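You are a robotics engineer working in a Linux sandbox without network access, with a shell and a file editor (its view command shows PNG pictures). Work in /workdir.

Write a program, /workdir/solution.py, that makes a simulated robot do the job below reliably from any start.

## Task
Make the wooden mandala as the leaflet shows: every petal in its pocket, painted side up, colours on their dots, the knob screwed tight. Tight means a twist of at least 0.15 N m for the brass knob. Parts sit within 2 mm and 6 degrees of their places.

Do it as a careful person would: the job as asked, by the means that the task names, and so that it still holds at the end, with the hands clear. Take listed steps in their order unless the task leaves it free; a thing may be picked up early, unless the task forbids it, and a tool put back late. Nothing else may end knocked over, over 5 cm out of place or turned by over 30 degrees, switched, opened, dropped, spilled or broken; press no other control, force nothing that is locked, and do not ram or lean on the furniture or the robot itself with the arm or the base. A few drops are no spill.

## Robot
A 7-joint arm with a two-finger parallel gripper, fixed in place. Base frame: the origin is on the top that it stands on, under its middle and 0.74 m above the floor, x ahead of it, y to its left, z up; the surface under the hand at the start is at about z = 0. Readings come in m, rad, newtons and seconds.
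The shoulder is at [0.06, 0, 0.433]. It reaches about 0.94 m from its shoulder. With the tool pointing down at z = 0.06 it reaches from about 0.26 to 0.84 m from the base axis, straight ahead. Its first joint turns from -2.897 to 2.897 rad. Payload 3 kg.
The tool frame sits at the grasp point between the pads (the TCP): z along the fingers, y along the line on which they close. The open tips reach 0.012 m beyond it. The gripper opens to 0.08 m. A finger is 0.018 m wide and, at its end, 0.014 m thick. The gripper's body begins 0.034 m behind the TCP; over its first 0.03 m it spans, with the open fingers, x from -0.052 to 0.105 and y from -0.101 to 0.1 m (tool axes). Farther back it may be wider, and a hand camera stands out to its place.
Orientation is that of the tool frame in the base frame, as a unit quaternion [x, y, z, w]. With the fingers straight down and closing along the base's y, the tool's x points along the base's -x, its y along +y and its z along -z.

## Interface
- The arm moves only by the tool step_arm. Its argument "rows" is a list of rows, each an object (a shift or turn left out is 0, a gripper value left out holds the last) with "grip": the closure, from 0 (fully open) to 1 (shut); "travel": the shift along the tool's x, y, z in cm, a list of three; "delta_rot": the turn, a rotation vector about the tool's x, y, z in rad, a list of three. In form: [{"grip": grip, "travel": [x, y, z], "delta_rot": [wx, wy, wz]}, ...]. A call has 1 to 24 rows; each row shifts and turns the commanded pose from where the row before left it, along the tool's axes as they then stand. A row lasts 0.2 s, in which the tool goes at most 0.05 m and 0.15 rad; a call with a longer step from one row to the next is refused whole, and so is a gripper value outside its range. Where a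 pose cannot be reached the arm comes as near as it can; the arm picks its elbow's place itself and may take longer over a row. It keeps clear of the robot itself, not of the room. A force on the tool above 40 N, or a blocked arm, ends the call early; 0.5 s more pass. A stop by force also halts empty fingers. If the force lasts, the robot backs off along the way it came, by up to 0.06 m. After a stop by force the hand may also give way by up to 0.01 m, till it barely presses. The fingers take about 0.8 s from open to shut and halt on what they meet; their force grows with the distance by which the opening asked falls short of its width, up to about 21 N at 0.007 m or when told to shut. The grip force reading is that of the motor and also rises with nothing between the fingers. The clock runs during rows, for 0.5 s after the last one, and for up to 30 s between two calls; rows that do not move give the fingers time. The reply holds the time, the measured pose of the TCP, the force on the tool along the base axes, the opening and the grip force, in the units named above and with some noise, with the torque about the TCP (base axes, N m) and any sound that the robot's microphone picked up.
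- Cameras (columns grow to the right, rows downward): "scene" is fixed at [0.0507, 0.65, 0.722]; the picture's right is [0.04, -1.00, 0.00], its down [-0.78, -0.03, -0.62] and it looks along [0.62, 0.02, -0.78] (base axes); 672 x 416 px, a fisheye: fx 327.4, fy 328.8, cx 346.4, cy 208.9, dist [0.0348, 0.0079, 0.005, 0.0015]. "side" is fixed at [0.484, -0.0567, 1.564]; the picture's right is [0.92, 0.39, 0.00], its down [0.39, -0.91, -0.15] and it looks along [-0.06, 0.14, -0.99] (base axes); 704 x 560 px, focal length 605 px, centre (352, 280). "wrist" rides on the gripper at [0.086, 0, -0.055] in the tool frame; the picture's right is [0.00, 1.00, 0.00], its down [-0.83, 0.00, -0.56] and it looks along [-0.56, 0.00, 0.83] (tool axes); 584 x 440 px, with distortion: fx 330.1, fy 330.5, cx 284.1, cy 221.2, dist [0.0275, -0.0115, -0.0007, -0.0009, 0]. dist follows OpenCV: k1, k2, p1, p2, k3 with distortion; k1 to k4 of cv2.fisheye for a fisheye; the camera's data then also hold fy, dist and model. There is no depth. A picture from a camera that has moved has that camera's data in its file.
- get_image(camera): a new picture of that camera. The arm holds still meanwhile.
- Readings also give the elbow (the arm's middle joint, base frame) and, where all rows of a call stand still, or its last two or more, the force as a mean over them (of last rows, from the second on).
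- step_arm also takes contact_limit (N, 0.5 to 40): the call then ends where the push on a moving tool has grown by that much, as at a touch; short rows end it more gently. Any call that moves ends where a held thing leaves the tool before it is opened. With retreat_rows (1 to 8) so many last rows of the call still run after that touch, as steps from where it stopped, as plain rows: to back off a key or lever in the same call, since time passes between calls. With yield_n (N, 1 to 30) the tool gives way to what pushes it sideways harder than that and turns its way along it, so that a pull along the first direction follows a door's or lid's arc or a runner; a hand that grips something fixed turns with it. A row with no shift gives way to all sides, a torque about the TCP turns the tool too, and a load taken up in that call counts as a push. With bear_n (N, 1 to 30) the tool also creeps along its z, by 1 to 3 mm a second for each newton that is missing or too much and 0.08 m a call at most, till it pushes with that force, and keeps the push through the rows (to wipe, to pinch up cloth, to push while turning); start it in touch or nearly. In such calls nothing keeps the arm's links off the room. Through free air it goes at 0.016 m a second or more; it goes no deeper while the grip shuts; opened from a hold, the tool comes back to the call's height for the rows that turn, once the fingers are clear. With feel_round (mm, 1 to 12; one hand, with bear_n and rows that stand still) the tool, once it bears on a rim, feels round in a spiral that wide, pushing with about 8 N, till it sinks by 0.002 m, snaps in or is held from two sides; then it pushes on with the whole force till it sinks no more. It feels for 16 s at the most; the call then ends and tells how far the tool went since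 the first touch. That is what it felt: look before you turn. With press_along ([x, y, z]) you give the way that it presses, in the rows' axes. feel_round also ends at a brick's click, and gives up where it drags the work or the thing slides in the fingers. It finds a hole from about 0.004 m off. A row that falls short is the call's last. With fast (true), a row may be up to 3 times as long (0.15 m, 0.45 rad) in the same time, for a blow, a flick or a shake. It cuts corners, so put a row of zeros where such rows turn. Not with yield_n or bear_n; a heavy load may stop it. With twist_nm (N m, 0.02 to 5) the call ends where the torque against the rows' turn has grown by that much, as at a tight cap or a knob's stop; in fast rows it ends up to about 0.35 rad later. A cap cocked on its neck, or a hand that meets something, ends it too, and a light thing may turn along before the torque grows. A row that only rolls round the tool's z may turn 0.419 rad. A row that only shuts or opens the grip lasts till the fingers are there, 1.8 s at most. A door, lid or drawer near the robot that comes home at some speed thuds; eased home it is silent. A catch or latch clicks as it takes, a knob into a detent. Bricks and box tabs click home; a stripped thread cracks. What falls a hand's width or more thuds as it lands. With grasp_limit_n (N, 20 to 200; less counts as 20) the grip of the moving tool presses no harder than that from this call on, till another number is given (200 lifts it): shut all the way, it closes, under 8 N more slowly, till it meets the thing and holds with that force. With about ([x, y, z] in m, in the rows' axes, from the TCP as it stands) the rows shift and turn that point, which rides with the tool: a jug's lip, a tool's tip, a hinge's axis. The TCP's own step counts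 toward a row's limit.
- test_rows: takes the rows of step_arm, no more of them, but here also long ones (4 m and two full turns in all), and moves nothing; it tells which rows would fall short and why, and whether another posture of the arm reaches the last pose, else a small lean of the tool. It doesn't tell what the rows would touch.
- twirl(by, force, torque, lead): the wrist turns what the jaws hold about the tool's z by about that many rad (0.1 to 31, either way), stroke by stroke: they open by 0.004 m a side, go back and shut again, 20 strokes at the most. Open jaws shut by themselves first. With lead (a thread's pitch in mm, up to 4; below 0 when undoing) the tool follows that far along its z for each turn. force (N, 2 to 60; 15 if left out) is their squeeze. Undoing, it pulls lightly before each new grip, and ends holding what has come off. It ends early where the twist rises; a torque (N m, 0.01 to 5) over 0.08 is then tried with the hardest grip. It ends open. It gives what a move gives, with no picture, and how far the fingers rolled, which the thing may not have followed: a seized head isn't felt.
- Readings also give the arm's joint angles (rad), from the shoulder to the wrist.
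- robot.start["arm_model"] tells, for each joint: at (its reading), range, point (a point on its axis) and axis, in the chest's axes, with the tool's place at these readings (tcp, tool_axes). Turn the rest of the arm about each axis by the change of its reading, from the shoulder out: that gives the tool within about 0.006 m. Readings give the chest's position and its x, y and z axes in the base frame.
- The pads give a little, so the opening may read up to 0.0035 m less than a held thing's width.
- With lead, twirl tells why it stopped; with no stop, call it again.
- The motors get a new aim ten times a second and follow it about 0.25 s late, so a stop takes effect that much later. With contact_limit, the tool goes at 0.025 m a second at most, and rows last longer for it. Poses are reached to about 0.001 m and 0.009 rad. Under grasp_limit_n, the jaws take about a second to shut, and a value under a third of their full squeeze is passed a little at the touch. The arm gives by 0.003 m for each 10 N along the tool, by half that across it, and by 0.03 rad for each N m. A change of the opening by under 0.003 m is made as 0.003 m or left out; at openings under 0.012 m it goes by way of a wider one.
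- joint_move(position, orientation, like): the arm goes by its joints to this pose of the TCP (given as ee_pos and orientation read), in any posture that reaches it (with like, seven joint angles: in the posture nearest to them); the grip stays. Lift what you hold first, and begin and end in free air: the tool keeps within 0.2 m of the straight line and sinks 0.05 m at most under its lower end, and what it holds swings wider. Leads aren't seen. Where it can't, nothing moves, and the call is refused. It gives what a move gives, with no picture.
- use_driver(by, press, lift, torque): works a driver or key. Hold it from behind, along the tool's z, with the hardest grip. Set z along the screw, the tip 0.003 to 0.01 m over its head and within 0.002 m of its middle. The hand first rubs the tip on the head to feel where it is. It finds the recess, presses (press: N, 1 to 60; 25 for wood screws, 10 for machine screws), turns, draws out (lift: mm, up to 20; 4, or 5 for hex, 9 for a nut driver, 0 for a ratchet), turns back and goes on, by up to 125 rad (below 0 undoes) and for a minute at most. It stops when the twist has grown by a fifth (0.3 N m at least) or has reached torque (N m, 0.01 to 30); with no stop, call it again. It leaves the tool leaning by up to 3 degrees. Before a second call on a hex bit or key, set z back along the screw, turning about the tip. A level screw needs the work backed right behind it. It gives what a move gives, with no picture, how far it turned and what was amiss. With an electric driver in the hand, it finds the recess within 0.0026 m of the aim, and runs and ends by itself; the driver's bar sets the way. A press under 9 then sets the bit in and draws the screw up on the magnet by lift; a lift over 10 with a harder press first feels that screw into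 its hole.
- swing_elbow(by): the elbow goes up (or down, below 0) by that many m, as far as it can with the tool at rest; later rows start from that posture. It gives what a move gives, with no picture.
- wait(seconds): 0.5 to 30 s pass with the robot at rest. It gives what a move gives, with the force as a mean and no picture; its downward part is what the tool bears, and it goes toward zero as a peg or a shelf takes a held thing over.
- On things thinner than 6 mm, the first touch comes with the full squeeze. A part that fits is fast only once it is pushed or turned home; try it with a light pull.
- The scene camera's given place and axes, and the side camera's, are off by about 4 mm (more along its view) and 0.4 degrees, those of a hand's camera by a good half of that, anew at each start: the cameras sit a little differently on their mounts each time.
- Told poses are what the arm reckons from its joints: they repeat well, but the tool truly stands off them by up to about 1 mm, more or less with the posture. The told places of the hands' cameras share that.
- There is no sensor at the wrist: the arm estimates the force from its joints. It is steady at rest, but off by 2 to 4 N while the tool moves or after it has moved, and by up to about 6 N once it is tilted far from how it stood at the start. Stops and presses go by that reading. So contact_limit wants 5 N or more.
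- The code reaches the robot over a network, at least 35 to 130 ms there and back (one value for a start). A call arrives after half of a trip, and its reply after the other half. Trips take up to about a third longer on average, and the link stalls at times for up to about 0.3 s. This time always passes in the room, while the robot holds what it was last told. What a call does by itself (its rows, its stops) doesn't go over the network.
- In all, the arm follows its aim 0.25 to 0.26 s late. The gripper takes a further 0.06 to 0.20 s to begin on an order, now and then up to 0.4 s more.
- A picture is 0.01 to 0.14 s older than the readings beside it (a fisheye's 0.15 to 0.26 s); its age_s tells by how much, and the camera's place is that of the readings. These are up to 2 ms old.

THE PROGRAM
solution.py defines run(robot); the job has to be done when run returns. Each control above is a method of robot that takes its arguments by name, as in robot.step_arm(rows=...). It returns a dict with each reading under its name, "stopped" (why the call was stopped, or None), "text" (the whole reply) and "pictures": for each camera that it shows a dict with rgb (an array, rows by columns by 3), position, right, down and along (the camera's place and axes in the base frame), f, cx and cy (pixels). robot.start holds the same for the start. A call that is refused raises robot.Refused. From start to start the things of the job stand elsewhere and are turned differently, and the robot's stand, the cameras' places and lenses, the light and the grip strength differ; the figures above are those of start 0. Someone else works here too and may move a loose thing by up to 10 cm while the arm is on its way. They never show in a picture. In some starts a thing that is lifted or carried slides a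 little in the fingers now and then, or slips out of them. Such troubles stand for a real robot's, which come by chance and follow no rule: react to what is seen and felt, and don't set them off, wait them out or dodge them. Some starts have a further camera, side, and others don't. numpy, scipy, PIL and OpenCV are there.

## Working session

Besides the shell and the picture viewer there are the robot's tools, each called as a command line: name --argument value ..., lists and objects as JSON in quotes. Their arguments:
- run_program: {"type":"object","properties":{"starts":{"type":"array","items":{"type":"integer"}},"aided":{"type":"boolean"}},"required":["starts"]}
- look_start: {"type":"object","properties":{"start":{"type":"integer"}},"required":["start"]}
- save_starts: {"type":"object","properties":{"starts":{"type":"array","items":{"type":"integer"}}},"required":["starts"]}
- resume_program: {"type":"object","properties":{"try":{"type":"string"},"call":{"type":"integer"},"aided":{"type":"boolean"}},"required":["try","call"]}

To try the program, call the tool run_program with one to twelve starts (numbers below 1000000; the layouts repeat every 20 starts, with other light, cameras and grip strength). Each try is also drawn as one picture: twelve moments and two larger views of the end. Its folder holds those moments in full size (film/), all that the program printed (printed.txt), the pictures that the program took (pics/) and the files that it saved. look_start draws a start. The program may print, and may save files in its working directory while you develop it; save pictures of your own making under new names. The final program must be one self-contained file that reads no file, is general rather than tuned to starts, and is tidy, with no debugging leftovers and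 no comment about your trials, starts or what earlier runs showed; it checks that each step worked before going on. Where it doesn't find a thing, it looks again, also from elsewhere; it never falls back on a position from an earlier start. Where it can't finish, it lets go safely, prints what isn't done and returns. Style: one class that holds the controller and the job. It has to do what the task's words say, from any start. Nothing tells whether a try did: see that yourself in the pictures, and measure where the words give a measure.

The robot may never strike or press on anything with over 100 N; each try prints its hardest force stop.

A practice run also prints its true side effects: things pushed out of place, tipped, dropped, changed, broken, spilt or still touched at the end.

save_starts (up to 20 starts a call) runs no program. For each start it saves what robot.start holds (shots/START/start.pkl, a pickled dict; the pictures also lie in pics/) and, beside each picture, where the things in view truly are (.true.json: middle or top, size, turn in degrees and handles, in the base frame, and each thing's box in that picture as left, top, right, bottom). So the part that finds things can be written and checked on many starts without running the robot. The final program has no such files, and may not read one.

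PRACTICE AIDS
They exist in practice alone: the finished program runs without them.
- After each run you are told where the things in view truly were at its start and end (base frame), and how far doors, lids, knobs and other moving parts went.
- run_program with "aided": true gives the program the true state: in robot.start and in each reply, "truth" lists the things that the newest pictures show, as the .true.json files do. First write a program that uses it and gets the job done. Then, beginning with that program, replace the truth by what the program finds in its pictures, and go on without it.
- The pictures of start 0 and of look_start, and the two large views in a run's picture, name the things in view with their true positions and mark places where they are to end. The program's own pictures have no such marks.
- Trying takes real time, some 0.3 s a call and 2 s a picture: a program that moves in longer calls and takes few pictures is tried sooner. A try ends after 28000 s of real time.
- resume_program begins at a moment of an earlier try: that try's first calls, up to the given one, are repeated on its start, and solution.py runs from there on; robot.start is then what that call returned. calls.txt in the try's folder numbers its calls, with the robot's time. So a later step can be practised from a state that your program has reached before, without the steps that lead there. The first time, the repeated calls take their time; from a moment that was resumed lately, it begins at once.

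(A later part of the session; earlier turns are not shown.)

View /workdir/v/end.png

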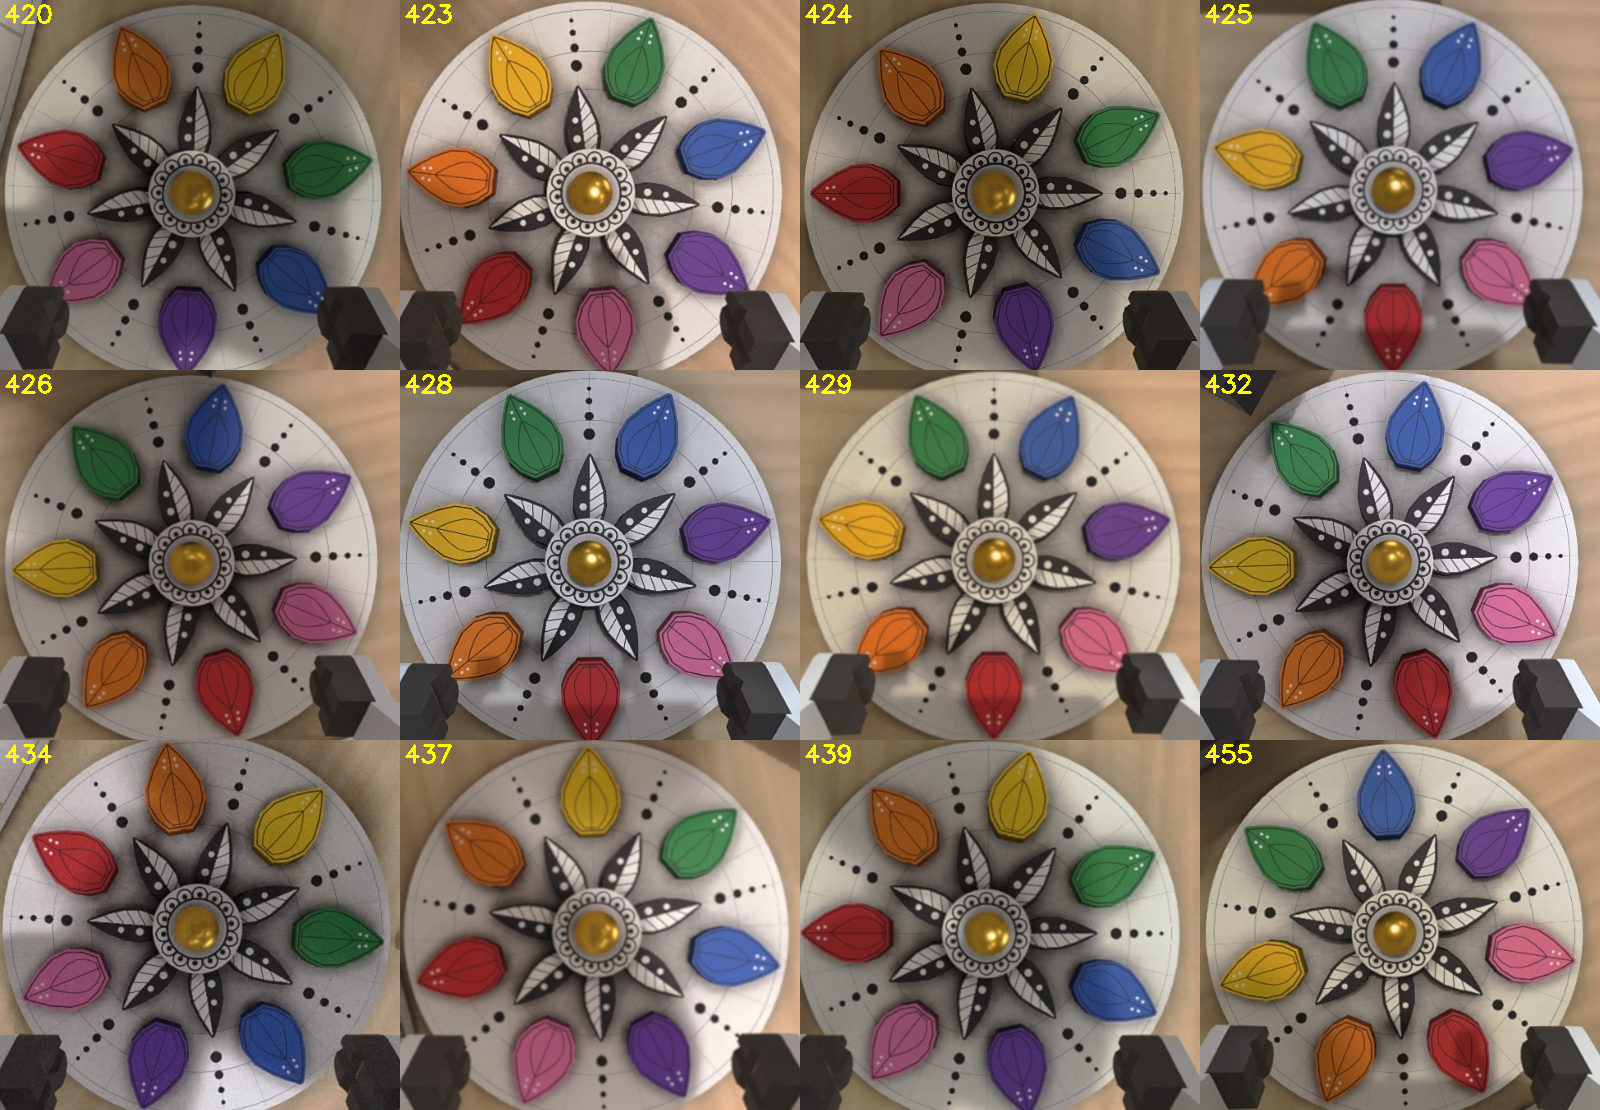

